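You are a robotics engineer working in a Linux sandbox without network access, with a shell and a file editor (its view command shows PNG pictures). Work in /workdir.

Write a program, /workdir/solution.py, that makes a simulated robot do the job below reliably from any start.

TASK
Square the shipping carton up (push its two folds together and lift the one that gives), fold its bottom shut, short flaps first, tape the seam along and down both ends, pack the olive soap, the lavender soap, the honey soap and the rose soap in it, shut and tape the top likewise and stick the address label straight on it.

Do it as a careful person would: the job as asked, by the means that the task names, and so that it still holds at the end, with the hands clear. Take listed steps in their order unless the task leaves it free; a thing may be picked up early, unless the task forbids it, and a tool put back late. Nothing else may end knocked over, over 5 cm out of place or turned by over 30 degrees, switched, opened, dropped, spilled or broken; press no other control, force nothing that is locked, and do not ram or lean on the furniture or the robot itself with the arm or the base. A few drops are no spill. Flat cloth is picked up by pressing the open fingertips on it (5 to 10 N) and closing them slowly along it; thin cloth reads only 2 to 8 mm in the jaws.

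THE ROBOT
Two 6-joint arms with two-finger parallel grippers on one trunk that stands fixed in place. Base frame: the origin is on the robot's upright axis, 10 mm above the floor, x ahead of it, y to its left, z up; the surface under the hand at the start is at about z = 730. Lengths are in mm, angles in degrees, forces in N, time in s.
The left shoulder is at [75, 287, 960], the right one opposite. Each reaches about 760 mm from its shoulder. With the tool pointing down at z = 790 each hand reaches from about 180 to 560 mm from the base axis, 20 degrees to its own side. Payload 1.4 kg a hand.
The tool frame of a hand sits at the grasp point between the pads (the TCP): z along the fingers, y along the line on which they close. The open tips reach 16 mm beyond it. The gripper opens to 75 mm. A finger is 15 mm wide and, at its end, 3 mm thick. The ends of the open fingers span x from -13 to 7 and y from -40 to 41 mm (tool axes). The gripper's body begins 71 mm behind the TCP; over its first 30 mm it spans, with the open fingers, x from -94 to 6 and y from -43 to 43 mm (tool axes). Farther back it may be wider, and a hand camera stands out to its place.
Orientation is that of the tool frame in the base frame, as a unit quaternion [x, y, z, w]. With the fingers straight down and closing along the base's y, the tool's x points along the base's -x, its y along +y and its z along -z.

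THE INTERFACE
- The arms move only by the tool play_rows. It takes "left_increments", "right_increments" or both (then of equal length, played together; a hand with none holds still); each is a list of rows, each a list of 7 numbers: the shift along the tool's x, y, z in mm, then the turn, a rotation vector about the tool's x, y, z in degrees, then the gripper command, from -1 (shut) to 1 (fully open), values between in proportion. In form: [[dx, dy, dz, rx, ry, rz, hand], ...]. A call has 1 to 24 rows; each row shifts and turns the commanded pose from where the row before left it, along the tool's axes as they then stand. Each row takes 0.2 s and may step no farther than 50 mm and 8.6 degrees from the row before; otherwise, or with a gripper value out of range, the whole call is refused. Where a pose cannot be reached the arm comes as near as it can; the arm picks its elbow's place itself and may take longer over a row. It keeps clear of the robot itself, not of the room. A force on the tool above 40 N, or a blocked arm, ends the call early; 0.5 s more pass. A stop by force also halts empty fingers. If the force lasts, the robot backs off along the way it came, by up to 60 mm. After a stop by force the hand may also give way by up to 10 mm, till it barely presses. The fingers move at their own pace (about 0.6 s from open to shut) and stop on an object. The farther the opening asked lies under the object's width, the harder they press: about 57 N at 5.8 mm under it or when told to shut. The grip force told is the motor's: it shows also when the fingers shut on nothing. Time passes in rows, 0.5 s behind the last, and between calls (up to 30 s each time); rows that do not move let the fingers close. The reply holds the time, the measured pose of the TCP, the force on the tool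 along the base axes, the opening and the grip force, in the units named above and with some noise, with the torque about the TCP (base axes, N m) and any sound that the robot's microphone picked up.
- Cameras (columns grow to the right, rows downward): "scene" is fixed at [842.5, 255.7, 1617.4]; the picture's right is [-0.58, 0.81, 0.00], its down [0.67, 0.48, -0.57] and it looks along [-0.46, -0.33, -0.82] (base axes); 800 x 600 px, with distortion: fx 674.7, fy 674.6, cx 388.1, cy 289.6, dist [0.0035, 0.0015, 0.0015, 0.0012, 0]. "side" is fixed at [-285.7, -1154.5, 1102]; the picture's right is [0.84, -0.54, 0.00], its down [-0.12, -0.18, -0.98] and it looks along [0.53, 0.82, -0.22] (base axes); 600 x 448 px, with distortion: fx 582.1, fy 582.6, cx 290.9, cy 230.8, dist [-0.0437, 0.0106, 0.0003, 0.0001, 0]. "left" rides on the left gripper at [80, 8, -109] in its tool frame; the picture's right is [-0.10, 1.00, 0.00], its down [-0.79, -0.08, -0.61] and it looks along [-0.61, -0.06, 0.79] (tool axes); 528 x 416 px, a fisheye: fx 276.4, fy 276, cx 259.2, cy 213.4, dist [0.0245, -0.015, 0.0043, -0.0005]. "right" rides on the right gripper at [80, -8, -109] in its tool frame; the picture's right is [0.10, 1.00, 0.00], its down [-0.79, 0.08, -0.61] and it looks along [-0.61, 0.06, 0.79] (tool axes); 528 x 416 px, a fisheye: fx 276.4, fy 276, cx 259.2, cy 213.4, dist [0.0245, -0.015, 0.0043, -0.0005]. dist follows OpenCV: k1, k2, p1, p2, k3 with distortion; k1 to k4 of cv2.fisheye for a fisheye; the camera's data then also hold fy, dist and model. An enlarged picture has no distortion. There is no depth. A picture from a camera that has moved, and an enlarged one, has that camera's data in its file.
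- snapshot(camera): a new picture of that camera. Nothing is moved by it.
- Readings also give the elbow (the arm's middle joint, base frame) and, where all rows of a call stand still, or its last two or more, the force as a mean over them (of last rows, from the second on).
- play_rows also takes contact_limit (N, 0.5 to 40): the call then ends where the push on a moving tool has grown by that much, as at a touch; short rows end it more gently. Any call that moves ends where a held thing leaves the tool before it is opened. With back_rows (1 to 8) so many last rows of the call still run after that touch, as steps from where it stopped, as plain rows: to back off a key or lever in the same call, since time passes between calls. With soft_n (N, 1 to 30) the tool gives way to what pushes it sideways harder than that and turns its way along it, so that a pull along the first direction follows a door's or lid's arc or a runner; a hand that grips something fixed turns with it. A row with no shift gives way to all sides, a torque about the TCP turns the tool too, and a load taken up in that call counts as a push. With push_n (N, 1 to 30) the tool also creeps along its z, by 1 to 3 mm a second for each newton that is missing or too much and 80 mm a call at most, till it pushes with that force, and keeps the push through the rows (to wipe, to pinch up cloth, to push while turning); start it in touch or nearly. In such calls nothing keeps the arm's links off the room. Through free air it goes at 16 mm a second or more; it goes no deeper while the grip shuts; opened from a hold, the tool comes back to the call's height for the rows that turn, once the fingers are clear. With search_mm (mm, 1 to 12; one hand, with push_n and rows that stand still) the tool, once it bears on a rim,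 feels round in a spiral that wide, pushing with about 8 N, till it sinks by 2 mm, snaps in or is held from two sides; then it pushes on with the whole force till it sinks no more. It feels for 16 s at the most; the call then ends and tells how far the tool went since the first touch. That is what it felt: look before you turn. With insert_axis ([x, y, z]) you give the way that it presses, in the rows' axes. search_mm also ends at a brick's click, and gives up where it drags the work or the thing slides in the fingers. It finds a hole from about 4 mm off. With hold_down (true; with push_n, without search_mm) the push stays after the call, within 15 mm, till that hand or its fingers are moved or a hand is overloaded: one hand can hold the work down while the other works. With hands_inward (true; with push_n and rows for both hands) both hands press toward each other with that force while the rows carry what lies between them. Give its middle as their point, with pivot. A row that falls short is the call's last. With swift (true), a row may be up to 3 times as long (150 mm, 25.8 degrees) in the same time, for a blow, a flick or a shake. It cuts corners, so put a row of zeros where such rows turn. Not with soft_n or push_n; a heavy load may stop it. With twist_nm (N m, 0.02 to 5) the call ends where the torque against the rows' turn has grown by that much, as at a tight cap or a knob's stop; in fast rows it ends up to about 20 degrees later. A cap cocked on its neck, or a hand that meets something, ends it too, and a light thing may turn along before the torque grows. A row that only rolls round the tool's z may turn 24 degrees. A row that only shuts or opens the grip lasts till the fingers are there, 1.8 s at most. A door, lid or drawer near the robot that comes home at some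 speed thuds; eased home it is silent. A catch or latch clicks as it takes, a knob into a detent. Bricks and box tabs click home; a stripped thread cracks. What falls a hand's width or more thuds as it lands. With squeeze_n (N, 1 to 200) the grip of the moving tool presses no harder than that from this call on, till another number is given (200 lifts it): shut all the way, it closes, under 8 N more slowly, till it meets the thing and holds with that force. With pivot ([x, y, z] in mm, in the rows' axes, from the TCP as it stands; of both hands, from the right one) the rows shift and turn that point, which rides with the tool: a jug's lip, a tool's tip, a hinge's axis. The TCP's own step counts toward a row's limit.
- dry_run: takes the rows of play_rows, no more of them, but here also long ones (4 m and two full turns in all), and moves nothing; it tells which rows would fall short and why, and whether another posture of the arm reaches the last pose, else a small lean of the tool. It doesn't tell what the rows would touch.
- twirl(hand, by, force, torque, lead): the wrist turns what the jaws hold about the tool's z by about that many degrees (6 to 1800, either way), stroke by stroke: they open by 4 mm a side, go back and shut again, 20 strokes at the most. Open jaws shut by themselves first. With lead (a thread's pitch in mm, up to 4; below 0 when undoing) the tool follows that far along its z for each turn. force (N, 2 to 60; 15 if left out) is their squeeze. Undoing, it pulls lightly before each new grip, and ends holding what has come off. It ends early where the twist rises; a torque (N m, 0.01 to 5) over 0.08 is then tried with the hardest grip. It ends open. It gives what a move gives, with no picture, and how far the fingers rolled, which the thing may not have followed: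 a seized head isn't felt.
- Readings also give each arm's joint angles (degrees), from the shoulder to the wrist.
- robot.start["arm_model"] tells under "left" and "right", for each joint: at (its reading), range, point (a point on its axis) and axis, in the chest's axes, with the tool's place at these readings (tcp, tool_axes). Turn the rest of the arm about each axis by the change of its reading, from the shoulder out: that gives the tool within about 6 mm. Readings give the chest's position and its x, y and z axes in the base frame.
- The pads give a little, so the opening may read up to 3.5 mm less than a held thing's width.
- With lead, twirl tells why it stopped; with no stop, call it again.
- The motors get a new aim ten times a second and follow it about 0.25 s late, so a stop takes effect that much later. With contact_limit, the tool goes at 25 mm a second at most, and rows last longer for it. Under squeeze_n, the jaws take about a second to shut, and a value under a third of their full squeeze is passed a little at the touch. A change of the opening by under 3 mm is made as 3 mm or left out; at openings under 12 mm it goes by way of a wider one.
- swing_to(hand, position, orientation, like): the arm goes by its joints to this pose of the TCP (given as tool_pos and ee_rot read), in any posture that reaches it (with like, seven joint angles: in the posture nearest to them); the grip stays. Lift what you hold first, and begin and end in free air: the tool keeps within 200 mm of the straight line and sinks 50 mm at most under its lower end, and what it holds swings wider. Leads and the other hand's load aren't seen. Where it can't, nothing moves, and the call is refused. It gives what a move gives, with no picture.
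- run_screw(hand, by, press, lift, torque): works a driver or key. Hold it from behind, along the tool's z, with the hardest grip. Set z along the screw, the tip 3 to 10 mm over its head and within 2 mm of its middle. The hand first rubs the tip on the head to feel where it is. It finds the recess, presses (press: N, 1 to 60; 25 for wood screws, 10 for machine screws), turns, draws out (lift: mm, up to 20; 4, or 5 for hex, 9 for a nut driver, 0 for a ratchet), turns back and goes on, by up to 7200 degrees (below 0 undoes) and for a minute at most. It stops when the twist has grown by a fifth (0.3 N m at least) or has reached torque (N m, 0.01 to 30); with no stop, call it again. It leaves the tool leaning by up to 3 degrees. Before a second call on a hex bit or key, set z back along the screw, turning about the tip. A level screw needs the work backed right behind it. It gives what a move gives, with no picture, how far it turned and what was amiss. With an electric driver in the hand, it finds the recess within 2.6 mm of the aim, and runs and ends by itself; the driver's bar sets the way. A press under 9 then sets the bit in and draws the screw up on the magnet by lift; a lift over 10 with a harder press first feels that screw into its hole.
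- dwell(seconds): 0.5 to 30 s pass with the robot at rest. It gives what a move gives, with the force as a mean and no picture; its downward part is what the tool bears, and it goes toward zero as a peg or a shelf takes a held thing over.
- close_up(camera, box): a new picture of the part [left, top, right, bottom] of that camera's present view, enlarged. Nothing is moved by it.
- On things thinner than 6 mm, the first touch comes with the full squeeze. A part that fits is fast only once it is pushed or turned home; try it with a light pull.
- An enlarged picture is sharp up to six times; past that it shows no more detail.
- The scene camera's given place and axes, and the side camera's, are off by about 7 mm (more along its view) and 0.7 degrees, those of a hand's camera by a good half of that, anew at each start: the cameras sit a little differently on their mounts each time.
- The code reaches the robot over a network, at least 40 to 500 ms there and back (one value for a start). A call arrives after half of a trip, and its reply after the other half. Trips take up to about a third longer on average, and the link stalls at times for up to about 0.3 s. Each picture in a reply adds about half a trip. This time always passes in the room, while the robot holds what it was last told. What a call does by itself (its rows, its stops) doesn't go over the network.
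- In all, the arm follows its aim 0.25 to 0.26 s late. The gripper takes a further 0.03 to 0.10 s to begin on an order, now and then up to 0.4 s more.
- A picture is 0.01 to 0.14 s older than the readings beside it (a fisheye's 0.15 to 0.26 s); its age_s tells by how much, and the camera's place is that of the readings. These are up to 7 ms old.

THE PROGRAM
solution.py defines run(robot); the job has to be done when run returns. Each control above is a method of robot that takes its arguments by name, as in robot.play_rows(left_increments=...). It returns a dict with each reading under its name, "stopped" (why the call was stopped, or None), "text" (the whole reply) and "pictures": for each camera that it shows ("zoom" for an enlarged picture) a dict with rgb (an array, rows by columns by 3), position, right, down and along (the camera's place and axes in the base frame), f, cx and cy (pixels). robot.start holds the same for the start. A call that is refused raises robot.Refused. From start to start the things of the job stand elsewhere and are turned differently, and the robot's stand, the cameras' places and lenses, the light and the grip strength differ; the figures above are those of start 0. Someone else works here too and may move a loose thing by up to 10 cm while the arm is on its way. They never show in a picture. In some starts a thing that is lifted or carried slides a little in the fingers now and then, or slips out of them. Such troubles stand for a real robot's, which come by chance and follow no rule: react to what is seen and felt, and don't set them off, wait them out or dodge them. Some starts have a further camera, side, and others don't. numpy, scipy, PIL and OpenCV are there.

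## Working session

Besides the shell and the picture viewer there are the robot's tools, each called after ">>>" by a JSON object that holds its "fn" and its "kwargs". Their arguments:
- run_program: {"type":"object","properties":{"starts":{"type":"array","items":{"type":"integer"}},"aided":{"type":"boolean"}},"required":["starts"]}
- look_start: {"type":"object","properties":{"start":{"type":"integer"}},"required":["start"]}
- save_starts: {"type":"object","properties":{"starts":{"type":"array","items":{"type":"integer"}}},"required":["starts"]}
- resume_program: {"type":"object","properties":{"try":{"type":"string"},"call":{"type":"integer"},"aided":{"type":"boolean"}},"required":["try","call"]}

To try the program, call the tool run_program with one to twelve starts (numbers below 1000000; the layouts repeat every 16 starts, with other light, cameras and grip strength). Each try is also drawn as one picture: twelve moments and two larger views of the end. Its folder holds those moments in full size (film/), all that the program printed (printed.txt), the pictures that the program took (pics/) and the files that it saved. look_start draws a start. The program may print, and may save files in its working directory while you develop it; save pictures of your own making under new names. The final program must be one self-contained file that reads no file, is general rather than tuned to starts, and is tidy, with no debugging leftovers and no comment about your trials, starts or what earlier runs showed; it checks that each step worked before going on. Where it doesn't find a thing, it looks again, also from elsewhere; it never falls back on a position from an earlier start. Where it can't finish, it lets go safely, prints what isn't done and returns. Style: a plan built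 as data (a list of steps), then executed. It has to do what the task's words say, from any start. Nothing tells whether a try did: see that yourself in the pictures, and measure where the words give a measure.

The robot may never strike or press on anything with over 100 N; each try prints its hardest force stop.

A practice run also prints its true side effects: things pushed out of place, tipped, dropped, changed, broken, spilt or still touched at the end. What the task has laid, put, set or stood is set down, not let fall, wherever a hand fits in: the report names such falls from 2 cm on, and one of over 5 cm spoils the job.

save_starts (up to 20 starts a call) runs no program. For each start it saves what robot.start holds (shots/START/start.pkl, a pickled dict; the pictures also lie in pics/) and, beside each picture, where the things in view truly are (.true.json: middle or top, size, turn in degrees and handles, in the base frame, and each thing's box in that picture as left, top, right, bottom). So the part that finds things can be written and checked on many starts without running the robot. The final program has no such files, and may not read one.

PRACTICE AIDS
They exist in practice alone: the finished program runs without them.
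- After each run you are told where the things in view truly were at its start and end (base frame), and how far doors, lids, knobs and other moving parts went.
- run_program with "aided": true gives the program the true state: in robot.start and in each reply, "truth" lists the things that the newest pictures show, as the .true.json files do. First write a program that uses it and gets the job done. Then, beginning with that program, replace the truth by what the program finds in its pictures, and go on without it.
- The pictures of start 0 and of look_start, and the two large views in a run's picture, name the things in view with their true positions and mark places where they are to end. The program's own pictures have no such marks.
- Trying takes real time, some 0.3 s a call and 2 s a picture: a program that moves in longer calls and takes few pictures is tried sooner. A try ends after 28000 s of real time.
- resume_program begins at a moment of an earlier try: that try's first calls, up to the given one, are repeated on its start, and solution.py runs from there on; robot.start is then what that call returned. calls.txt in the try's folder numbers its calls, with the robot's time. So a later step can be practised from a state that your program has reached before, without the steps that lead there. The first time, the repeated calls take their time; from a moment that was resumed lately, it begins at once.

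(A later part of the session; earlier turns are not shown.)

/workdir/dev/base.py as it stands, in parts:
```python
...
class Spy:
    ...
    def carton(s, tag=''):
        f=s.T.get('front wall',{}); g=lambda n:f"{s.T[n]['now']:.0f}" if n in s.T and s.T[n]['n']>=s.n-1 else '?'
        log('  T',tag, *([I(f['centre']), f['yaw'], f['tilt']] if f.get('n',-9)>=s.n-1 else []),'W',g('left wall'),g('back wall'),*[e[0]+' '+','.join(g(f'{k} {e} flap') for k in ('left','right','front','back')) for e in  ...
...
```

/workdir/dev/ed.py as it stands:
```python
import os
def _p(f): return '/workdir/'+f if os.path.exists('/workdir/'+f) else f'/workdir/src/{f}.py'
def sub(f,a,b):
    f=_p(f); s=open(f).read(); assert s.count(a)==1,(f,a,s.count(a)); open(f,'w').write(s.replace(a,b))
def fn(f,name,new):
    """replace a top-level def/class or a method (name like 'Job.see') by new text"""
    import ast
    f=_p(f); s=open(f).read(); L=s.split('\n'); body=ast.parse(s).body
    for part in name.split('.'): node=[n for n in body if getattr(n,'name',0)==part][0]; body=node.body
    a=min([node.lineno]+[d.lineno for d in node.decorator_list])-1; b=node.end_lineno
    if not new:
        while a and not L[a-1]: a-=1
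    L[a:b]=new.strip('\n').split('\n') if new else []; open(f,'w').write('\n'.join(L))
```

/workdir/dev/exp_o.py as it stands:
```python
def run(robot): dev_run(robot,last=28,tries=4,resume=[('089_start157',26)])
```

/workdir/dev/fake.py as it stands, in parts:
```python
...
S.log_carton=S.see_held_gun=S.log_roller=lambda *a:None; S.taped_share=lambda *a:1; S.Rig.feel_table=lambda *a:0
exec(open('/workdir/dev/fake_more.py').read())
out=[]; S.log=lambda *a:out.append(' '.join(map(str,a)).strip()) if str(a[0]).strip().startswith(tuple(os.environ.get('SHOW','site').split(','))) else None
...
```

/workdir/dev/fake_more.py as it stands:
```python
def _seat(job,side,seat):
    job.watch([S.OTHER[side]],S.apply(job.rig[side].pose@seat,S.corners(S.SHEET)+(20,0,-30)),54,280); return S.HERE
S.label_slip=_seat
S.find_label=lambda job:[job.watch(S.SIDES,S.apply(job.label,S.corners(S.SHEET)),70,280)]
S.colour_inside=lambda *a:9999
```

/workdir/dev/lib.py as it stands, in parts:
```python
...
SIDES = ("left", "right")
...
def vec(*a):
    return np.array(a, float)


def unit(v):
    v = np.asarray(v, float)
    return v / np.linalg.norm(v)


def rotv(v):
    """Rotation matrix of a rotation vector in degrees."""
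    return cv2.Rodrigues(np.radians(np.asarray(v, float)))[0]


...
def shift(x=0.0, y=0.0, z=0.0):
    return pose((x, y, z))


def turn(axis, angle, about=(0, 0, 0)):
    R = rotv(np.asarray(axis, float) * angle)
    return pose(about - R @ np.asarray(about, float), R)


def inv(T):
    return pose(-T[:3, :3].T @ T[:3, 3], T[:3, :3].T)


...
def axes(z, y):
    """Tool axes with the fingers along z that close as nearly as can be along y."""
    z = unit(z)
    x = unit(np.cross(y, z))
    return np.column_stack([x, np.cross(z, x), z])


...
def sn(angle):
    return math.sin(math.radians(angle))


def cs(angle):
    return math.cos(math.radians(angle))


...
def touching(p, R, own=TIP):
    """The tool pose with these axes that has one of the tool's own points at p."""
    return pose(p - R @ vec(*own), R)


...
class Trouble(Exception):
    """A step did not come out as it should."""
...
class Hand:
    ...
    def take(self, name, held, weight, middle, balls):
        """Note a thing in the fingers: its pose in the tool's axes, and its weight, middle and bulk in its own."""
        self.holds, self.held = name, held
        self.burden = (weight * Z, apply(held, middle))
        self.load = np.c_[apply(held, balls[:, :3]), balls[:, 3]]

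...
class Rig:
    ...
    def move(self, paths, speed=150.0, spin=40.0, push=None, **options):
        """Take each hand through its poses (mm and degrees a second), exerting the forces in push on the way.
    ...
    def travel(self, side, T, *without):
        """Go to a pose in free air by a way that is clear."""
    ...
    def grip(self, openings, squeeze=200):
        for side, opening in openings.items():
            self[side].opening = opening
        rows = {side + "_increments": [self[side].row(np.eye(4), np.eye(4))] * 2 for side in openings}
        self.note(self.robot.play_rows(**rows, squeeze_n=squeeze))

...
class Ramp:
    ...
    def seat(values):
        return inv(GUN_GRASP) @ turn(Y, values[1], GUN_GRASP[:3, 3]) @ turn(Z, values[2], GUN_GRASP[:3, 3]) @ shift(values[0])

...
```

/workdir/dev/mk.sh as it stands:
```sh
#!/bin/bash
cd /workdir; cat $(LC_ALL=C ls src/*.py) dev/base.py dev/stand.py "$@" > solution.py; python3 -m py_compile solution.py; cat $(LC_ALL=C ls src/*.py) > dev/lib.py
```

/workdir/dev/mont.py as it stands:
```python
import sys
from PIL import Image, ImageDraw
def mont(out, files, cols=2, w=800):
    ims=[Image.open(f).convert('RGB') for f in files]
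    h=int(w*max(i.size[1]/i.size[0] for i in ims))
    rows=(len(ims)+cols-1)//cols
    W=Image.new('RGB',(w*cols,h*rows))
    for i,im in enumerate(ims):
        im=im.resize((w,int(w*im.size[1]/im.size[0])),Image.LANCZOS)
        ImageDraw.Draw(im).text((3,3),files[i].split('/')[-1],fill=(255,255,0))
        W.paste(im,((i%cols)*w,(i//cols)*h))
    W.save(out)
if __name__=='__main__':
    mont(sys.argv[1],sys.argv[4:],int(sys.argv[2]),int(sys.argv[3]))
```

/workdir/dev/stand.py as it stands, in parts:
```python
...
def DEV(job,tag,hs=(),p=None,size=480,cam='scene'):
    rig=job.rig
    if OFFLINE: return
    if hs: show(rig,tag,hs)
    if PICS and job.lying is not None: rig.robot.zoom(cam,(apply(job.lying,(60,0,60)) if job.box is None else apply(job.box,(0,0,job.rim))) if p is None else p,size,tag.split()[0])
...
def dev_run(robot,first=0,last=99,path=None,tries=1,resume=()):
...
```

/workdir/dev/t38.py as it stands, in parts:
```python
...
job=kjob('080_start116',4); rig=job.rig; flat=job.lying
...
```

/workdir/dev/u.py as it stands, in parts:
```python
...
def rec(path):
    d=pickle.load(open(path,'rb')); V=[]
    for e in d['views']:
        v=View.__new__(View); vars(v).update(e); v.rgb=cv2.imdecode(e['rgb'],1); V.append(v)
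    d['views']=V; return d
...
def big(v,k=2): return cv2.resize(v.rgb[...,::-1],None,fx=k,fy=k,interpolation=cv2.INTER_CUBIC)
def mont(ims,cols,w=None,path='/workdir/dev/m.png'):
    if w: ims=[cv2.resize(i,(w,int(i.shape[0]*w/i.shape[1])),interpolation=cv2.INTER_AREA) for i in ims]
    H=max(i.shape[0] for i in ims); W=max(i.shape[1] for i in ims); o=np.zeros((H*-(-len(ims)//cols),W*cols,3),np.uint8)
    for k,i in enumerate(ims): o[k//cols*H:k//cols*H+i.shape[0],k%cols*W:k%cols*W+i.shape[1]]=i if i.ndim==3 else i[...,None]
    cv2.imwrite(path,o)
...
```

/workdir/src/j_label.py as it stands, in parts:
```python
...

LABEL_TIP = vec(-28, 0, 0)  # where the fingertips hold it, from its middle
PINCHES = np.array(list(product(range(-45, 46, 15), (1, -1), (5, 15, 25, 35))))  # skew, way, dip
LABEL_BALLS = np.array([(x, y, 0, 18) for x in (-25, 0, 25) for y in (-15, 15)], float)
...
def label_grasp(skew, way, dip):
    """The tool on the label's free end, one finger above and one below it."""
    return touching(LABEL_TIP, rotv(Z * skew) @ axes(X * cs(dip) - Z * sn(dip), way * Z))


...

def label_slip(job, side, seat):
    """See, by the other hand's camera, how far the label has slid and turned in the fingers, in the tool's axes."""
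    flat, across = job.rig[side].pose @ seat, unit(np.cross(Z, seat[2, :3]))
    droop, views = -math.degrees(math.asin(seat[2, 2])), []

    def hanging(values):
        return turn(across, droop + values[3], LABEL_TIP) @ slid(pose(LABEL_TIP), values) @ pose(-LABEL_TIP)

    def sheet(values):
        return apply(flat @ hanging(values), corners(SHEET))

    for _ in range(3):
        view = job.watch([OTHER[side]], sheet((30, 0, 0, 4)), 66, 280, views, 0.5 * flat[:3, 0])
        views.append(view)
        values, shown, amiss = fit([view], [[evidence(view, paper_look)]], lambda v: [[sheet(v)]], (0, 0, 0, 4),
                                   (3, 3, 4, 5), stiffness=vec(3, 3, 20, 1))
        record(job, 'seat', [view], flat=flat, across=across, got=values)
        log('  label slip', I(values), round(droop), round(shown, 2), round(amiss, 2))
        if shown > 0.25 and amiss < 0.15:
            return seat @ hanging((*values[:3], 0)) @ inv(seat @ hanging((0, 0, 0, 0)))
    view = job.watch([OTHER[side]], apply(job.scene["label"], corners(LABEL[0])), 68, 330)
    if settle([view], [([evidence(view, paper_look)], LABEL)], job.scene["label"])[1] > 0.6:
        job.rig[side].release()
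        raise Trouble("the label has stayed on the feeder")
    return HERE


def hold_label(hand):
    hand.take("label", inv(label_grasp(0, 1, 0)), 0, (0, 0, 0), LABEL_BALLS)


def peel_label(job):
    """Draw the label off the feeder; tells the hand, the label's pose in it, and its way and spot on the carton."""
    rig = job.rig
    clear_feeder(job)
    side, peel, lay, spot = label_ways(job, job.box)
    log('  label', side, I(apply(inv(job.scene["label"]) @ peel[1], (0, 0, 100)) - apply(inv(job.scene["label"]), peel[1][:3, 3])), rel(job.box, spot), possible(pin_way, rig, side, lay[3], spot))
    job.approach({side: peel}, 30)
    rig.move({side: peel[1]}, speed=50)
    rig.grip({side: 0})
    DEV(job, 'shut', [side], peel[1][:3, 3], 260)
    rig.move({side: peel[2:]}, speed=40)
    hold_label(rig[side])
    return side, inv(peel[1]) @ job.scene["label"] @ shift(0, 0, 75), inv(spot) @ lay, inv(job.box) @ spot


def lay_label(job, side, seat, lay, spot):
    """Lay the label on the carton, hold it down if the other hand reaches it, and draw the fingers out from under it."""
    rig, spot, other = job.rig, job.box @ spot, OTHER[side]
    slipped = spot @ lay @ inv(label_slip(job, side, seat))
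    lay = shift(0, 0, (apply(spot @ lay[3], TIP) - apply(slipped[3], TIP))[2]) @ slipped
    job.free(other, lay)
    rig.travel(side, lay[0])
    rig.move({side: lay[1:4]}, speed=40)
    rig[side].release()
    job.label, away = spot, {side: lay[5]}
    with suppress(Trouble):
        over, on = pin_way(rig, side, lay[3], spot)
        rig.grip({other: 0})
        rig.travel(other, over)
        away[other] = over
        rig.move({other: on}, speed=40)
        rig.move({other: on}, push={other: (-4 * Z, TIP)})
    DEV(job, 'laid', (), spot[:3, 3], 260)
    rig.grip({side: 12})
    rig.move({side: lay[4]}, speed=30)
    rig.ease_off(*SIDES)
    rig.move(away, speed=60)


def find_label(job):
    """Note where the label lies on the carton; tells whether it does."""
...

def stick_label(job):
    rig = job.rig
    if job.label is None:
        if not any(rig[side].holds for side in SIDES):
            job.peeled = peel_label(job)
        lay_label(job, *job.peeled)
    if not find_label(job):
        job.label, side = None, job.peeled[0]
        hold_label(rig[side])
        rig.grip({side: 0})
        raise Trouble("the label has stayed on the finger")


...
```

>>> {"fn": "resume_program", "kwargs": {"try": "089_start157", "call": 620, "aided": true}}

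```text
start 157: the program ran to its end; ended at 1322 s after 143 calls; force stops 0; side effects: none; picture: runs/090_start157/film.png
truly, at the start (base frame, mm): shipping carton middle [392.0, -241.0, 745.0], turned -9.0 degrees; olive soap middle [334.0, -3.0, 759.0], turned -22.0 degrees; shipping carton inside top [386.0, -280.0, 821.0], turned -9.0 degrees; lavender soap middle [289.0, 152.0, 759.0], turned -20.0 degrees; honey soap middle [448.0, -3.0, 759.0], turned -97.0 degrees; rose soap middle [529.0, 157.0, 759.0], turned 97.0 degrees; address label middle [555.0, -39.0, 818.0], turned -71.0 degrees; shipping carton left wall middle [358.0, -236.0, 751.0], turned to 2.0 degrees (shut 90.0, open 0.0); shipping carton left top flap middle [370.0, -157.0, 751.0], turned to 0.0 degrees (shut 90.0, open 0.0); shipping carton front top flap middle [406.0, -159.0, 745.0], turned to 0.0 degrees (shut 90.0, open 0.0); shipping carton left bottom flap middle [345.0, -315.0, 751.0], turned to 0.0 degrees (shut 90.0, open 0.0); shipping carton front bottom flap middle [379.0, -324.0, 745.0], turned to 0.0 degrees (shut 90.0, open 0.0); shipping carton back wall middle [540.0, -265.0, 754.0], turned to 178.0 degrees (shut 90.0, open 0.0); shipping carton back top flap middle [554.0, -182.0, 754.0], turned to 0.0 degrees (shut 90.0, open 0.0); shipping carton back bottom flap middle [527.0, -348.0, 754.0], turned to 0.0 degrees (shut 90.0, open 0.0); shipping carton right bottom flap middle [562.0, -350.0, 747.0], turned to -0.0 degrees (shut 90.0, open 0.0)
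truly, at the end (base frame, mm): shipping carton middle [532.0, -244.0, 790.0], turned -71.0 degrees; olive soap middle [489.0, -314.0, 766.0], turned 109.0 degrees; shipping carton inside top [460.0, -269.0, 751.0], turned -71.0 degrees; lavender soap middle [460.0, -210.0, 766.0], turned -73.0 degrees; honey soap middle [501.0, -322.0, 799.0], turned 113.0 degrees; rose soap middle [464.0, -222.0, 799.0], turned -70.0 degrees; address label middle [430.0, -258.0, 838.0], turned -147.0 degrees; shipping carton back top flap middle [425.0, -287.0, 836.0], turned to 90.2 degrees (shut 90.0, open 0.0); shipping carton back wall middle [389.0, -300.0, 790.0], turned to 92.6 degrees (shut 90.0, open 0.0); shipping carton left top flap middle [438.0, -202.0, 832.0], turned to 89.9 degrees (shut 90.0, open 0.0); shipping carton right top flap middle [483.0, -342.0, 832.0], turned to 89.9 degrees (shut 90.0, open 0.0); shipping carton front top flap middle [496.0, -256.0, 836.0], turned to 90.2 degrees (shut 90.0, open 0.0); shipping carton left wall middle [424.0, -166.0, 790.0], turned to 87.4 degrees (shut 90.0, open 0.0); shipping carton back bottom flap middle [425.0, -287.0, 745.0], turned to 90.0 degrees (shut 90.0, open 0.0); shipping carton right wall middle [497.0, -378.0, 790.0], turned to 87.4 degrees (shut 90.0, open 0.0); shipping carton left bottom flap middle [438.0, -202.0, 748.0], turned to 89.7 degrees (shut 90.0, open 0.0)
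truly, parts that move: shipping carton left wall turns from 90 (shut) to 0 (open) degrees: 2 at the start, 2 to 134.4 on the way, 87.4 at the end; shipping carton left top flap turns from 90 (shut) to 0 (open) degrees: 0 at the start, 0 to 101 on the way, 89.9 at the end; shipping carton front top flap turns from 90 (shut) to 0 (open) degrees: 0 at the start, -1.5 to 90.3 on the way, 90.2 at the end; shipping carton left bottom flap turns from 90 (shut) to 0 (open) degrees: 0 at the start, 0 to 124.8 on the way, 89.7 at the end; shipping carton front bottom flap turns from 90 (shut) to 0 (open) degrees: 0 at the start, -1.9 to 90.3 on the way, 90 at the end; shipping carton back wall turns from 90 (shut) to 0 (open) degrees: 178 at the start, 45.6 to 178 on the way, 92.6 at the end; shipping carton back top flap turns from 90 (shut) to 0 (open) degrees: 0 at the start, -2 to 90.3 on the way, 90.2 at the end; shipping carton back bottom flap turns from 90 (shut) to 0 (open) degrees: 0 at the start, -6.3 to 90.3 on the way, 90 at the end
Could not stick the label on: the label has stayed on the finger
Could not smooth the label down: the label is not straight
Could not smooth the label down: the label is not straight
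Could not smooth the label down: the label is not straight
Could not smooth the label down: the label is not straight
```

```bash
cd /workdir; D=runs/090_start157; cut -c1-150 $D/log.txt | head -24; cd dev; python3 - <<'E'
from u import *
D='../runs/090_start157/'
ims=[cv2.imread(f) for f in sorted(glob.glob(D+'*_scene_*.png'))[1:6]]
for f in sorted(glob.glob(D+'rec_*seat.pkl')):
    d=rec(f); ims.append(big(d['views'][0]))
mont(ims,4,480)
E
```

```text
#26 [620] 1051s stick the label on
  [623] label r d 0,-1,1 q 100/0
  site label 460,-280 -70 d 9
[629] clasp |l 421,-164,819 e-12,18,-27 8d F-9,16,1 M5,1,0 w0.0 |r 491,-397,812 e22,-29,-18 12d F1,-10,0 M-12,-11,-5 w0.0
  [636] carton l 463,-283,-72 d 4,2,-2 a 90,90,90,90 true 90,90,?,90 sh 90/87 q 84/2
  label right 79,21,-57 -25,-38,0 False
[641] shut |r 528,-67,835 e5,1,8 3d F-4,-2,5 M11,-3,2 w0.2
  label slip -1,3,4,3 35 0.72 0.0
  stuck -62,-69,10 0.38
  stuck -12,-66,-31 0.16
TROUBLE [662] the label has stayed on the finger @
  [669] carton r 464,-281,-72 d -2,1,0 a 92,90,92,90 true 90,90,90,90 sh 90/87 q 81/2
  label slip 0,13,0,4 35 0.15 0.0
  label slip 0,13,0,4 35 0.15 0.0
  label slip 0,13,0,4 35 0.15 0.0
  stuck -23,-29,15 0.96
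#27 [694] 1171s smooth the label down
  stuck -24,-29,14 0.96
TROUBLE [705] the label is not straight @smooth_label
  [712] carton r 462,-280,-71 d -1,-2,0 a 92,90,92,78 true 90,90,90,90 sh 90/87 q 83/3
  stuck -25,-26,15 0.96
TROUBLE [723] the label is not straight @smooth_label
  [730] carton r 461,-282,-71 d 1,-1,1 a 92,90,92,76 true 90,90,90,90 sh 90/87 q 83/3
  stuck -24,-25,13 0.96
```

View /workdir/dev/m.png

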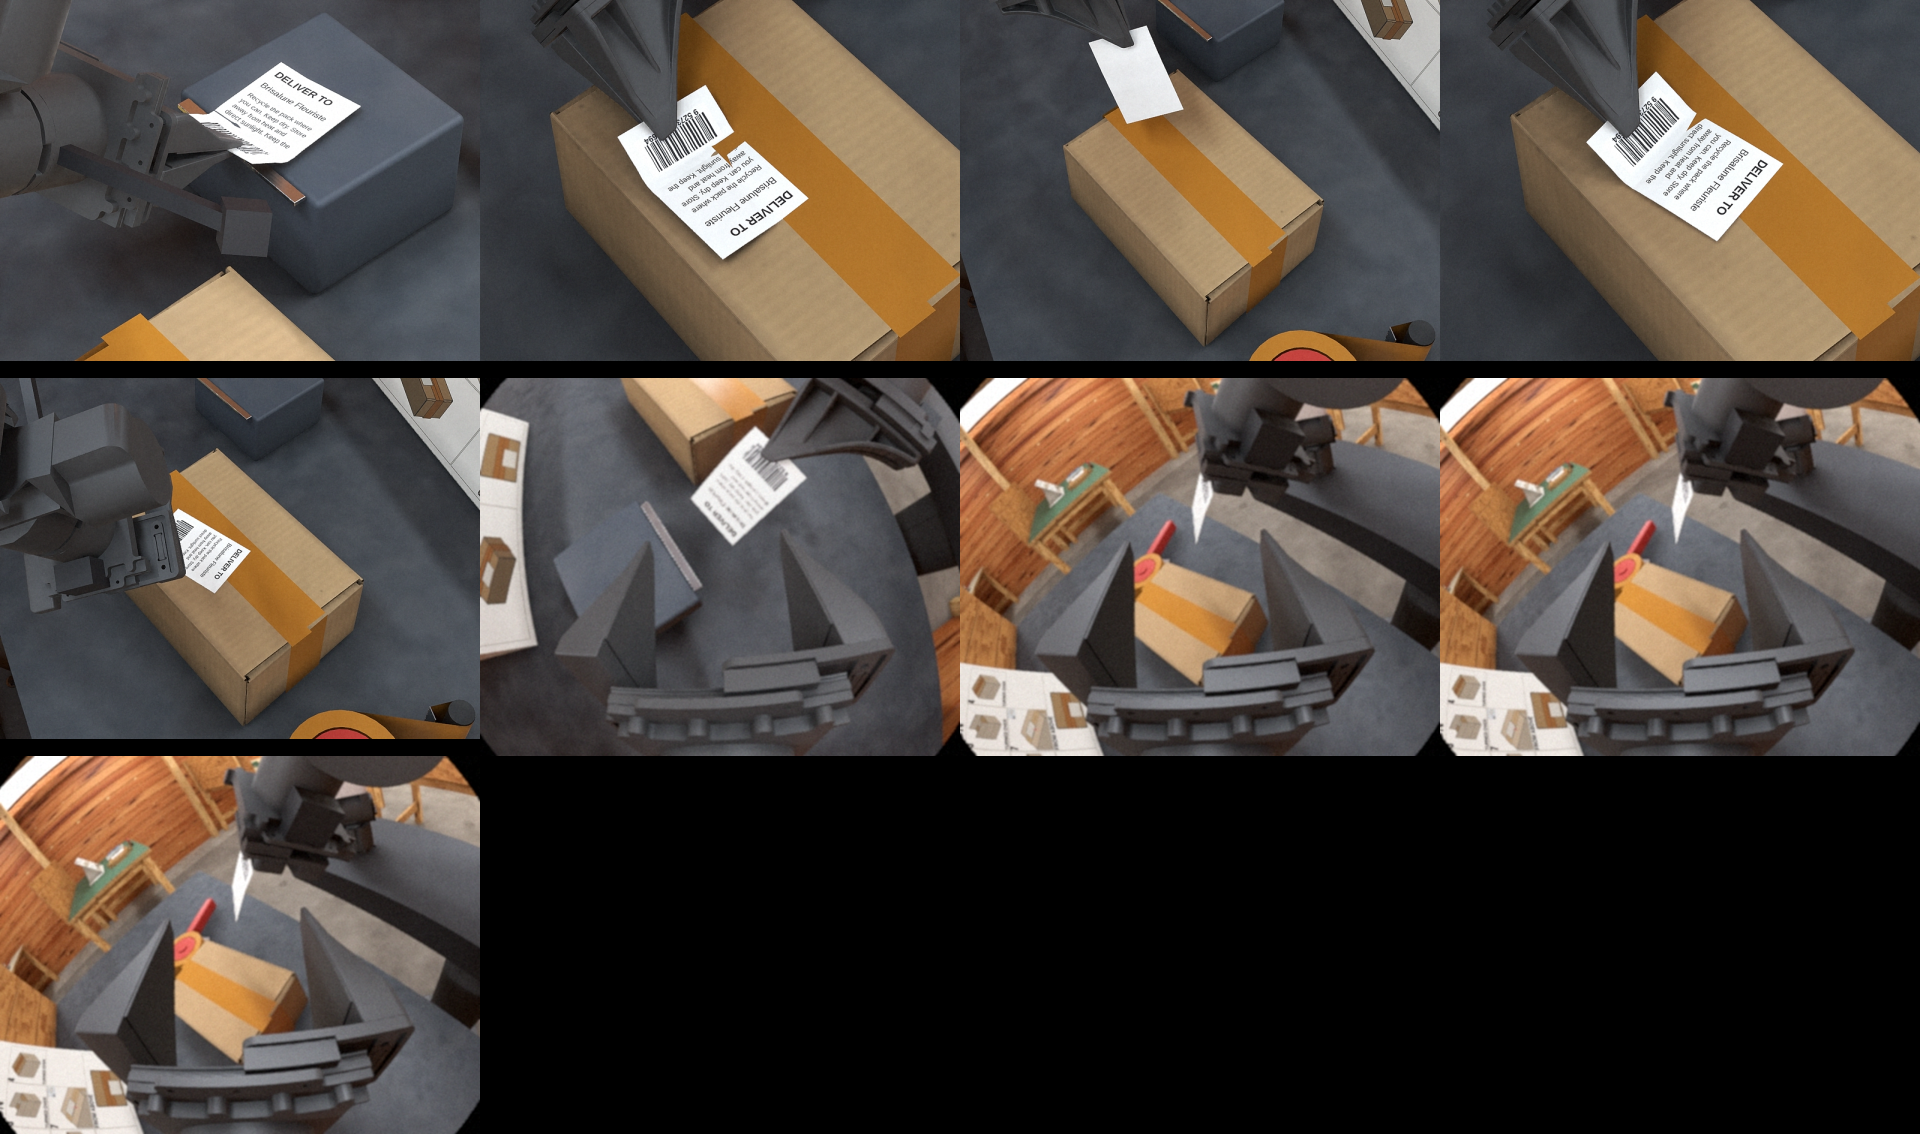

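```bash
cd /workdir; grep -h "^  label [lr][ei]" runs/08[059]*/log.txt | uniq | tr '\n' ';'; python3 - <<'E'
import sys; sys.path.insert(0,'dev')
from ed import *
f='src/j_label.py'
sub(f,'''    """The tool on the label's free end, one finger above and one below it."""
    return touching(LABEL_TIP, rotv(Z * skew) @ axes(X * cs(dip) - Z * sn(dip), way * Z))''','''    """The tool on the label's free end, one finger above and one below it. It bends the label, but does not twist it."""
    return touching(LABEL_TIP, rotv(Y * dip) @ rotv(Z * skew) @ axes(X, way * Z))''')
sub(f,'''def label_slip(job, side, seat):''','''def label_slip(job, side, peel):''')
sub(f,'''    flat, across = job.rig[side].pose @ seat, unit(np.cross(Z, seat[2, :3]))
    droop, views = -math.degrees(math.asin(seat[2, 2])), []
''','''    job.rig.travel(side, peel[-1])
    seat = inv(peel[1]) @ job.scene["label"] @ shift(0, 0, 75)
    flat, droop, views = job.rig[side].pose @ seat, math.degrees(math.asin(abs(seat[1, 0]))), []
''')
sub(f,'turn(across, droop','turn(Y, droop')
sub(f,'flat=flat, across=across,','flat=flat,')
sub(f,'''tells the hand, the label's pose in it, and its way and spot on the carton."""''','''tells the hand, the way that it went, and the label's way and spot on the carton."""''')
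sub(f,'''    return side, inv(peel[1]) @ job.scene["label"] @ shift(0, 0, 75), inv''','''    return side, peel, inv''')
sub(f,'def lay_label(job, side, seat, lay, spot)','def lay_label(job, side, peel, lay, spot)')
sub(f,'inv(label_slip(job, side, seat))','inv(label_slip(job, side, peel))')
s=open('dev/fake_more.py').read().replace("def _seat(job,side,seat):\n","def _seat(job,side,peel):\n    job.rig.travel(side,peel[-1]); seat=S.inv(peel[1])@job.scene['label']@S.shift(0,0,75)\n"); open('dev/fake_more.py','w').write(s)
E
dev/mk.sh dev/exp_o.py
```

```text
  label left [ 0  1 25] 1 23;  label right [ 0 -1 15] 2 21;  label right [15 -1 35] 2 22;  label left [ 0  1 25] 2 23;  label left [ 0 -1 15] 0 23;  label left [ 0 -1 25] 0 21;  label left [-30  -1  25] 0 11;  label left [ 0  1 15] 1 22;  label left [ 0  1 15] 0 22;  label right [ 0 -1 35] 2 23;  label left [ 0 -1 15] 0 22;  label right [ 0  1 25] 4 22;  label left [ 0  1 25] 0 23;  label left [ 0 -1 25] 0 23;  label right [ 0 -1 15] 2 22;  label left [ 0  1 35] 1 23;  label left [ 0  1 25] 1 23;  label right [ 0 -1 35] 2 23;  label left [ 0  1 25] 0 22;  label left [ 0 -1 25] 1 23;  label left [ 0 -1 15] 0 22;  label left [ 0 -1 25] 0 21;  label right [15 -1 35] 0 23;  label right [ 0 -1 25] 2 21;
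```

>>> {"fn": "resume_program", "kwargs": {"try": "089_start157", "call": 620, "aided": true}}

```text
start 157: the program ran to its end; ended at 1164 s after 58 calls; force stops 0; side effects: none; picture: runs/091_start157/film.png
truly, at the start (base frame, mm): shipping carton middle [392.0, -241.0, 745.0], turned -9.0 degrees; olive soap middle [334.0, -3.0, 759.0], turned -22.0 degrees; shipping carton inside top [386.0, -280.0, 821.0], turned -9.0 degrees; lavender soap middle [289.0, 152.0, 759.0], turned -20.0 degrees; honey soap middle [448.0, -3.0, 759.0], turned -97.0 degrees; rose soap middle [529.0, 157.0, 759.0], turned 97.0 degrees; address label middle [555.0, -39.0, 818.0], turned -71.0 degrees; shipping carton left wall middle [358.0, -236.0, 751.0], turned to 2.0 degrees (shut 90.0, open 0.0); shipping carton left top flap middle [370.0, -157.0, 751.0], turned to 0.0 degrees (shut 90.0, open 0.0); shipping carton front top flap middle [406.0, -159.0, 745.0], turned to 0.0 degrees (shut 90.0, open 0.0); shipping carton left bottom flap middle [345.0, -315.0, 751.0], turned to 0.0 degrees (shut 90.0, open 0.0); shipping carton front bottom flap middle [379.0, -324.0, 745.0], turned to 0.0 degrees (shut 90.0, open 0.0); shipping carton back wall middle [540.0, -265.0, 754.0], turned to 178.0 degrees (shut 90.0, open 0.0); shipping carton back top flap middle [554.0, -182.0, 754.0], turned to 0.0 degrees (shut 90.0, open 0.0); shipping carton back bottom flap middle [527.0, -348.0, 754.0], turned to 0.0 degrees (shut 90.0, open 0.0); shipping carton right bottom flap middle [562.0, -350.0, 747.0], turned to -0.0 degrees (shut 90.0, open 0.0)
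truly, at the end (base frame, mm): shipping carton middle [532.0, -244.0, 790.0], turned -71.0 degrees; address label middle [419.0, -262.0, 838.0], turned -161.0 degrees; shipping carton back top flap middle [425.0, -288.0, 836.0], turned to 90.2 degrees (shut 90.0, open 0.0); shipping carton left top flap middle [438.0, -202.0, 832.0], turned to 89.9 degrees (shut 90.0, open 0.0); shipping carton back wall middle [389.0, -300.0, 790.0], turned to 92.6 degrees (shut 90.0, open 0.0); shipping carton front top flap middle [496.0, -257.0, 836.0], turned to 90.2 degrees (shut 90.0, open 0.0); shipping carton right top flap middle [483.0, -342.0, 832.0], turned to 89.9 degrees (shut 90.0, open 0.0); shipping carton left wall middle [424.0, -166.0, 790.0], turned to 87.4 degrees (shut 90.0, open 0.0); shipping carton right wall middle [497.0, -378.0, 790.0], turned to 87.4 degrees (shut 90.0, open 0.0); red tape gun middle [458.0, -522.0, 772.0], turned 34.0 degrees; label feeder middle [590.0, -27.0, 780.0], turned -71.0 degrees
truly, parts that move: shipping carton left wall turns from 90 (shut) to 0 (open) degrees: 2 at the start, 2 to 87.4 on the way, 87.4 at the end; shipping carton left top flap turns from 90 (shut) to 0 (open) degrees: 0 at the start, 0 to 90 on the way, 89.9 at the end; shipping carton front top flap turns from 90 (shut) to 0 (open) degrees: 0 at the start, 0 to 90.3 on the way, 90.2 at the end; shipping carton left bottom flap turns from 90 (shut) to 0 (open) degrees: 0 at the start, 0 to 0 on the way, 0 at the end; shipping carton front bottom flap turns from 90 (shut) to 0 (open) degrees: 0 at the start, 0 to 0 on the way, 0 at the end; shipping carton back wall turns from 90 (shut) to 0 (open) degrees: 178 at the start, 92.6 to 178 on the way,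 92.6 at the end; shipping carton back top flap turns from 90 (shut) to 0 (open) degrees: 0 at the start, 0 to 90.3 on the way, 90.2 at the end; shipping carton back bottom flap turns from 90 (shut) to 0 (open) degrees: 0 at the start, 0 to 0 on the way, 0 at the end
```

```bash
cd /workdir; D=runs/091_start157; cut -c1-150 $D/log.txt | tail -9; python3 dev/mont.py dev/m.png 2 520 $D/*_shut.png $D/*_laid.png
```

```text
[629] clasp |l 422,-164,819 e-12,18,-26 8d F-10,16,1 M6,0,4 w0.0 |r 491,-397,812 e22,-29,-18 12d F2,-10,0 M-10,-10,-5 w0.0
  [636] carton l 462,-282,-73 d 3,1,-3 a 90,90,90,90 true 90,90,90,90 sh 90/87 q 83/2
  label left 96,-26,-8 -25,-38,0 True
[641] shut |l 520,-61,821 e1,-1,2 1d F-1,1,2 M6,0,7 w0.2
  label slip 0,3,0,3 5 0.7 0.0
  stuck -24,-39,1 0.98
#27 [665] 1132s smooth the label down
  stuck -25,-38,0 0.97
#28 [678] end
```

View /workdir/dev/m.png

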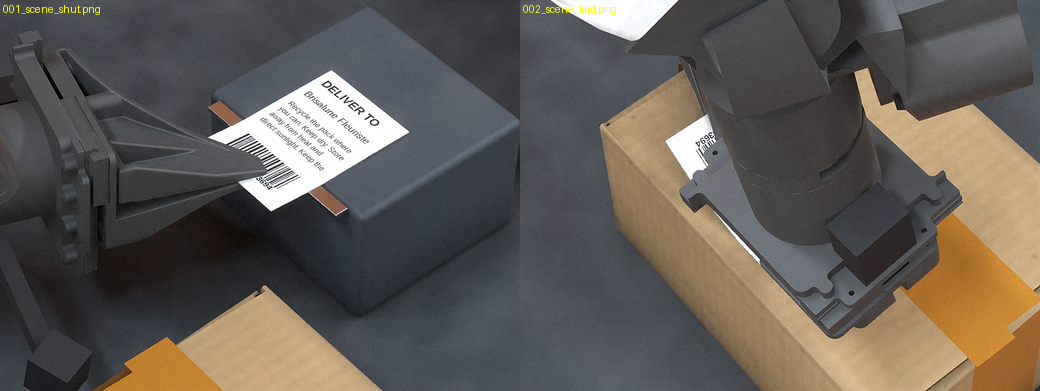

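```bash
cd /workdir; cat > dev/exp_o.py <<'E'
PINCHES=np.array([(15,-1,35)])
_pw=pin_way
def pin_way(rig,side,*a):
    raise Trouble('no')
def run(robot): dev_run(robot,last=27,tries=4,resume=[('089_start157',26)])
E
dev/mk.sh dev/exp_o.py
```

```text
(no output)
```

>>> {"fn": "resume_program", "kwargs": {"try": "089_start157", "call": 620, "aided": true}}

```text
start 157: the program ran to its end; ended at 1212 s after 123 calls; force stops 1, the hardest at 52 N; side effects: none; picture: runs/092_start157/film.png
truly, at the start (base frame, mm): shipping carton middle [392.0, -241.0, 745.0], turned -9.0 degrees; olive soap middle [334.0, -3.0, 759.0], turned -22.0 degrees; shipping carton inside top [386.0, -280.0, 821.0], turned -9.0 degrees; lavender soap middle [289.0, 152.0, 759.0], turned -20.0 degrees; honey soap middle [448.0, -3.0, 759.0], turned -97.0 degrees; rose soap middle [529.0, 157.0, 759.0], turned 97.0 degrees; address label middle [555.0, -39.0, 818.0], turned -71.0 degrees; shipping carton left wall middle [358.0, -236.0, 751.0], turned to 2.0 degrees (shut 90.0, open 0.0); shipping carton left top flap middle [370.0, -157.0, 751.0], turned to 0.0 degrees (shut 90.0, open 0.0); shipping carton front top flap middle [406.0, -159.0, 745.0], turned to 0.0 degrees (shut 90.0, open 0.0); shipping carton left bottom flap middle [345.0, -315.0, 751.0], turned to 0.0 degrees (shut 90.0, open 0.0); shipping carton front bottom flap middle [379.0, -324.0, 745.0], turned to 0.0 degrees (shut 90.0, open 0.0); shipping carton back wall middle [540.0, -265.0, 754.0], turned to 178.0 degrees (shut 90.0, open 0.0); shipping carton back top flap middle [554.0, -182.0, 754.0], turned to 0.0 degrees (shut 90.0, open 0.0); shipping carton back bottom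 flap middle [527.0, -348.0, 754.0], turned to 0.0 degrees (shut 90.0, open 0.0); shipping carton right bottom flap middle [562.0, -350.0, 747.0], turned to -0.0 degrees (shut 90.0, open 0.0)
truly, at the end (base frame, mm): shipping carton middle [532.0, -244.0, 790.0], turned -71.0 degrees; address label middle [647.0, -288.0, 743.0], turned -61.0 degrees; shipping carton back top flap middle [425.0, -288.0, 836.0], turned to 90.3 degrees (shut 90.0, open 0.0); shipping carton back wall middle [389.0, -300.0, 790.0], turned to 92.6 degrees (shut 90.0, open 0.0); shipping carton left top flap middle [438.0, -202.0, 832.0], turned to 90.0 degrees (shut 90.0, open 0.0); shipping carton right top flap middle [483.0, -342.0, 832.0], turned to 90.0 degrees (shut 90.0, open 0.0); shipping carton front top flap middle [496.0, -257.0, 836.0], turned to 90.3 degrees (shut 90.0, open 0.0); shipping carton left wall middle [424.0, -167.0, 790.0], turned to 87.4 degrees (shut 90.0, open 0.0); shipping carton right wall middle [497.0, -378.0, 790.0], turned to 87.4 degrees (shut 90.0, open 0.0); red tape gun middle [458.0, -522.0, 772.0], turned 34.0 degrees
truly, parts that move: shipping carton left wall turns from 90 (shut) to 0 (open) degrees: 2 at the start, 2 to 87.4 on the way, 87.4 at the end; shipping carton left top flap turns from 90 (shut) to 0 (open) degrees: 0 at the start, 0 to 90 on the way, 90 at the end; shipping carton front top flap turns from 90 (shut) to 0 (open) degrees: 0 at the start, 0 to 90.3 on the way, 90.3 at the end; shipping carton left bottom flap turns from 90 (shut) to 0 (open) degrees: 0 at the start, 0 to 89.7 on the way, 89.7 at the end; shipping carton front bottom flap turns from 90 (shut) to 0 (open) degrees: 0 at the start, 0 to 0 on the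 way, 0 at the end; shipping carton back wall turns from 90 (shut) to 0 (open) degrees: 178 at the start, 92.6 to 178 on the way, 92.6 at the end; shipping carton back top flap turns from 90 (shut) to 0 (open) degrees: 0 at the start, 0 to 90.3 on the way, 90.3 at the end; shipping carton back bottom flap turns from 90 (shut) to 0 (open) degrees: 0 at the start, 0 to 0 on the way, 0 at the end
Could not stick the label on: stopped in row 1 (right hand): the force on the tool passed its limit at 52 N (the readings are from after the stop); the commanded pose is now the measured one
Could not stick the label on: the label is not to be seen
Could not stick the label on: the label is not to be seen
Could not stick the label on: the label is not to be seen
```

```bash
cd /workdir; D=runs/092_start157; cut -c1-150 $D/log.txt | tail -9; python3 dev/mont.py dev/m.png 2 520 $D/*_shut.png $D/*_laid.png
```

```text
  [689] label l d -9,-171,8 q 19/1
  weak label 0.03 0.0
TROUBLE [707] the label is not to be seen @stick_label>peel_label>clear_feeder>see
  [715] carton r 462,-283,-70 d 1,-3,1 a 92,90,92,90 true 90,90,90,90 sh 90/87 q 92/2
  [718] label r d -143,-89,3 q 0/0
  [721] label r d -132,-107,0 q 0/0
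  weak label 0.36 0.26
TROUBLE [739] the label is not to be seen @stick_label>peel_label>clear_feeder>see
GAVE UPTraceback (most recent call last):
  File "/workdir/dev/mont.py", line 14, in <module>
    mont(sys.argv[1],sys.argv[4:],int(sys.argv[2]),int(sys.argv[3]))
    ~~~~^^^^^^^^^^^^^^^^^^^^^^^^^^^^^^^^^^^^^^^^^^^^^^^^^^^^^^^^^^^^
  File "/workdir/dev/mont.py", line 4, in mont
    ims=[Image.open(f).convert('RGB') for f in files]
         ~~~~~~~~~~^^^
    fp = builtins.open(filename, "rb")
FileNotFoundError: [Errno 2] No such file or directory: 'runs/092_start157/*_shut.png'
```

View /workdir/dev/m.png

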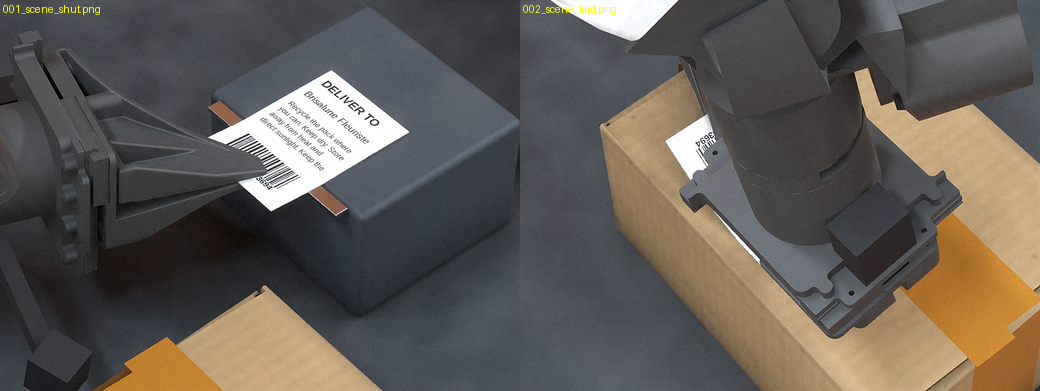

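```bash
cd /workdir; D=runs/092_start157; cut -c1-190 $D/log.txt | head -9; grep -h "shut |" runs/08[059]*/log.txt | cut -c1-70; python3 dev/mont.py dev/m.png 4 480 $(ls $D/*_fail.png | head -1) runs/089_start157/*_shut.png runs/089_start152/*_shut.png runs/089_start148/*_shut.png runs/085_start134/*_shut.png runs/089_start159/*_shut.png runs/089_start147/*_shut.png  runs/089_start155/*_shut.png
```

```text
#26 [620] 1051s stick the label on
  [623] label r d 0,-2,0 q 100/0
  site label 460,-280 -70 d 8
[629] clasp |l 421,-163,819 e-13,19,-26 8d F-9,16,2 M8,0,6 w0.0 |r 491,-397,812 e22,-29,-19 12d F6,-12,1 M-17,-5,-2 w0.0
  [636] carton l 462,-283,-72 d 4,1,-3 a 90,90,90,90 true 90,90,90,90 sh 90/87 q 83/2
  label right 79,26,-55 -25,-38,0 False
  [641] stopped in row 1 (right hand): the force on the tool passed its limit at 52 N (the readings are from after the stop)
TROUBLE [641] stopped in row 1 (right hand): the force on the tool passed its limit at 52 N (the readings are from after the @stick_label>peel_label>grip
  [651] carton r 459,-281,-71 d -3,-2,2 a 92,90,92,90 true 90,90,90,90 sh 90/87 q 75/1
[617] shut |l 522,48,819 e2,0,3 1d F-1,0,1 M-4,-2,2 w0.3
[653] shut |r 518,3,819 e0,-1,4 1d F-1,0,1 M-2,-3,-13 w0.3
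[840] shut |r 576,-197,843 e5,2,11 3d F-3,0,3 M5,-7,0 w0.3
[630] shut |l 509,140,837 e1,-1,4 1d F-2,0,2 M2,-5,0 w0.4
[606] shut |l 587,43,830 e1,1,2 1d F-2,1,2 M5,-3,-2 w0.2
[643] shut |l 668,23,819 e1,-5,6 1d F-2,1,2 M8,1,-6 w0.3
[590] shut |l 520,-57,823 e0,-2,7 2d F-2,1,1 M0,1,3 w0.2
[912] shut |l 591,-45,815 e0,0,3 1d F-1,1,1 M1,-5,-4 w0.4
[617] shut |l 562,114,817 e0,0,2 1d F-2,1,2 M2,-2,-9 w0.2
[656] shut |r 600,-2,830 e4,0,6 2d F-2,-1,2 M-3,-4,-6 w0.4
[773] shut |l 527,-10,827 e0,0,2 1d F-2,1,2 M22,-5,3 w0.2
[636] shut |r 523,-63,831 e2,1,5 1d F-2,-1,1 M1,-7,-6 w0.3
[635] shut |l 552,262,831 e0,3,5 1d F-3,0,3 M4,-10,1 w0.3
[660] shut |l 521,47,835 e0,-1,4 1d F-2,1,1 M-2,-5,3 w0.2
[661] shut |r 519,4,826 e2,0,3 1d F-1,0,1 M-6,-2,-40 w0.3
[609] shut |l 465,138,828 e1,5,7 2d F-3,0,4 M-20,-6,0 w0.3
[637] shut |l 511,139,824 e2,-2,5 1d F-2,0,2 M5,0,-3 w0.2
[633] shut |r 531,-11,825 e3,0,6 1d F-2,-1,3 M4,-7,-1 w0.3
[567] shut |l 502,298,826 e2,-1,5 1d F0,0,1 M-2,-4,3 w0.4
[630] shut |l 555,29,837 e0,2,6 1d F-2,1,2 M8,-5,-6 w0.4
[614] shut |l 589,41,824 e2,0,2 1d F-2,1,2 M-6,-3,-6 w0.2
[626] shut |l 666,24,833 e0,-4,6 1d F-1,1,1 M-3,3,-4 w0.1
[641] shut |r 528,-65,836 e4,1,8 3d F-3,-2,4 M18,-2,31 w0.2
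[651] shut |r 552,-78,833 e0,0,5 2d F-3,0,3 M-2,-6,-1 w0.3
```

View /workdir/dev/m.png

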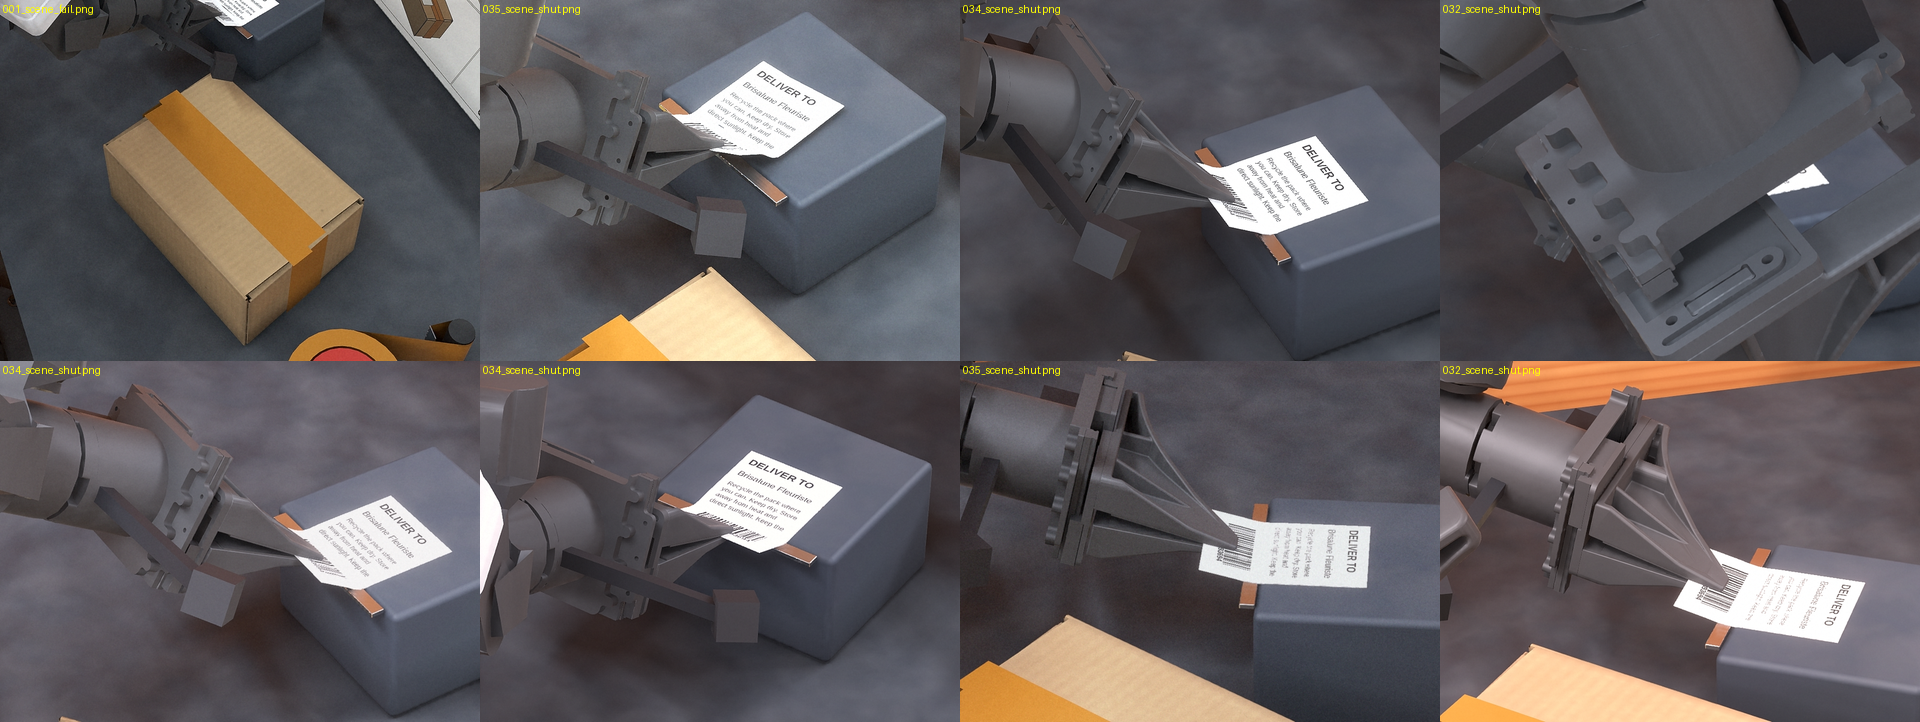

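```bash
cd /workdir; python3 - <<'E'
import sys; sys.path.insert(0,'dev')
from ed import *
f='src/j_label.py'
sub(f,'LABEL_TIP = vec(-28, 0, 0)','LABEL_TIP = vec(-32, 0, 0)')
sub(f,'return touching(LABEL_TIP, rotv(Y * dip)','return touching(LABEL_TIP - X * abs(skew) / 15, rotv(Y * dip)')
sub(f,'''"""Draw the label off the feeder; tells the hand, the way that it went, and the label's way and spot on the carton."""''','''"""Draw the label off the feeder, noting the hand, the way that it goes, and the label's way and spot on the carton."""''')
sub(f,'''    rig.grip({side: 0})
    DEV(job, 'shut', [side], peel[1][:3, 3], 260)
    rig.move({side: peel[2:]}, speed=40)
    hold_label(rig[side])
    return side, peel, inv(spot) @ lay, inv(job.box) @ spot
''','''    job.peeled = side, peel, inv(spot) @ lay, inv(job.box) @ spot
    pinch_label(rig, side)
    DEV(job, 'shut', [side], peel[1][:3, 3], 260)
    rig.move({side: peel[2:]}, speed=40)
''')
fn(f,'hold_label','''
def pinch_label(rig, side):
    rig[side].take("label", inv(label_grasp(0, 1, 0)), 0, (0, 0, 0), LABEL_BALLS)
    rig.grip({side: 0})
''')
fn(f,'stick_label','''
def stick_label(job):
    if job.label is None:
        if not any(job.rig[side].holds for side in SIDES):
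            peel_label(job)
        lay_label(job, *job.peeled)
    if not find_label(job):
        job.label = None
        pinch_label(job.rig, job.peeled[0])
        raise Trouble("the label has stayed on the finger")
''')
E
dev/mk.sh dev/exp_o.py
```

```text
(no output)
```

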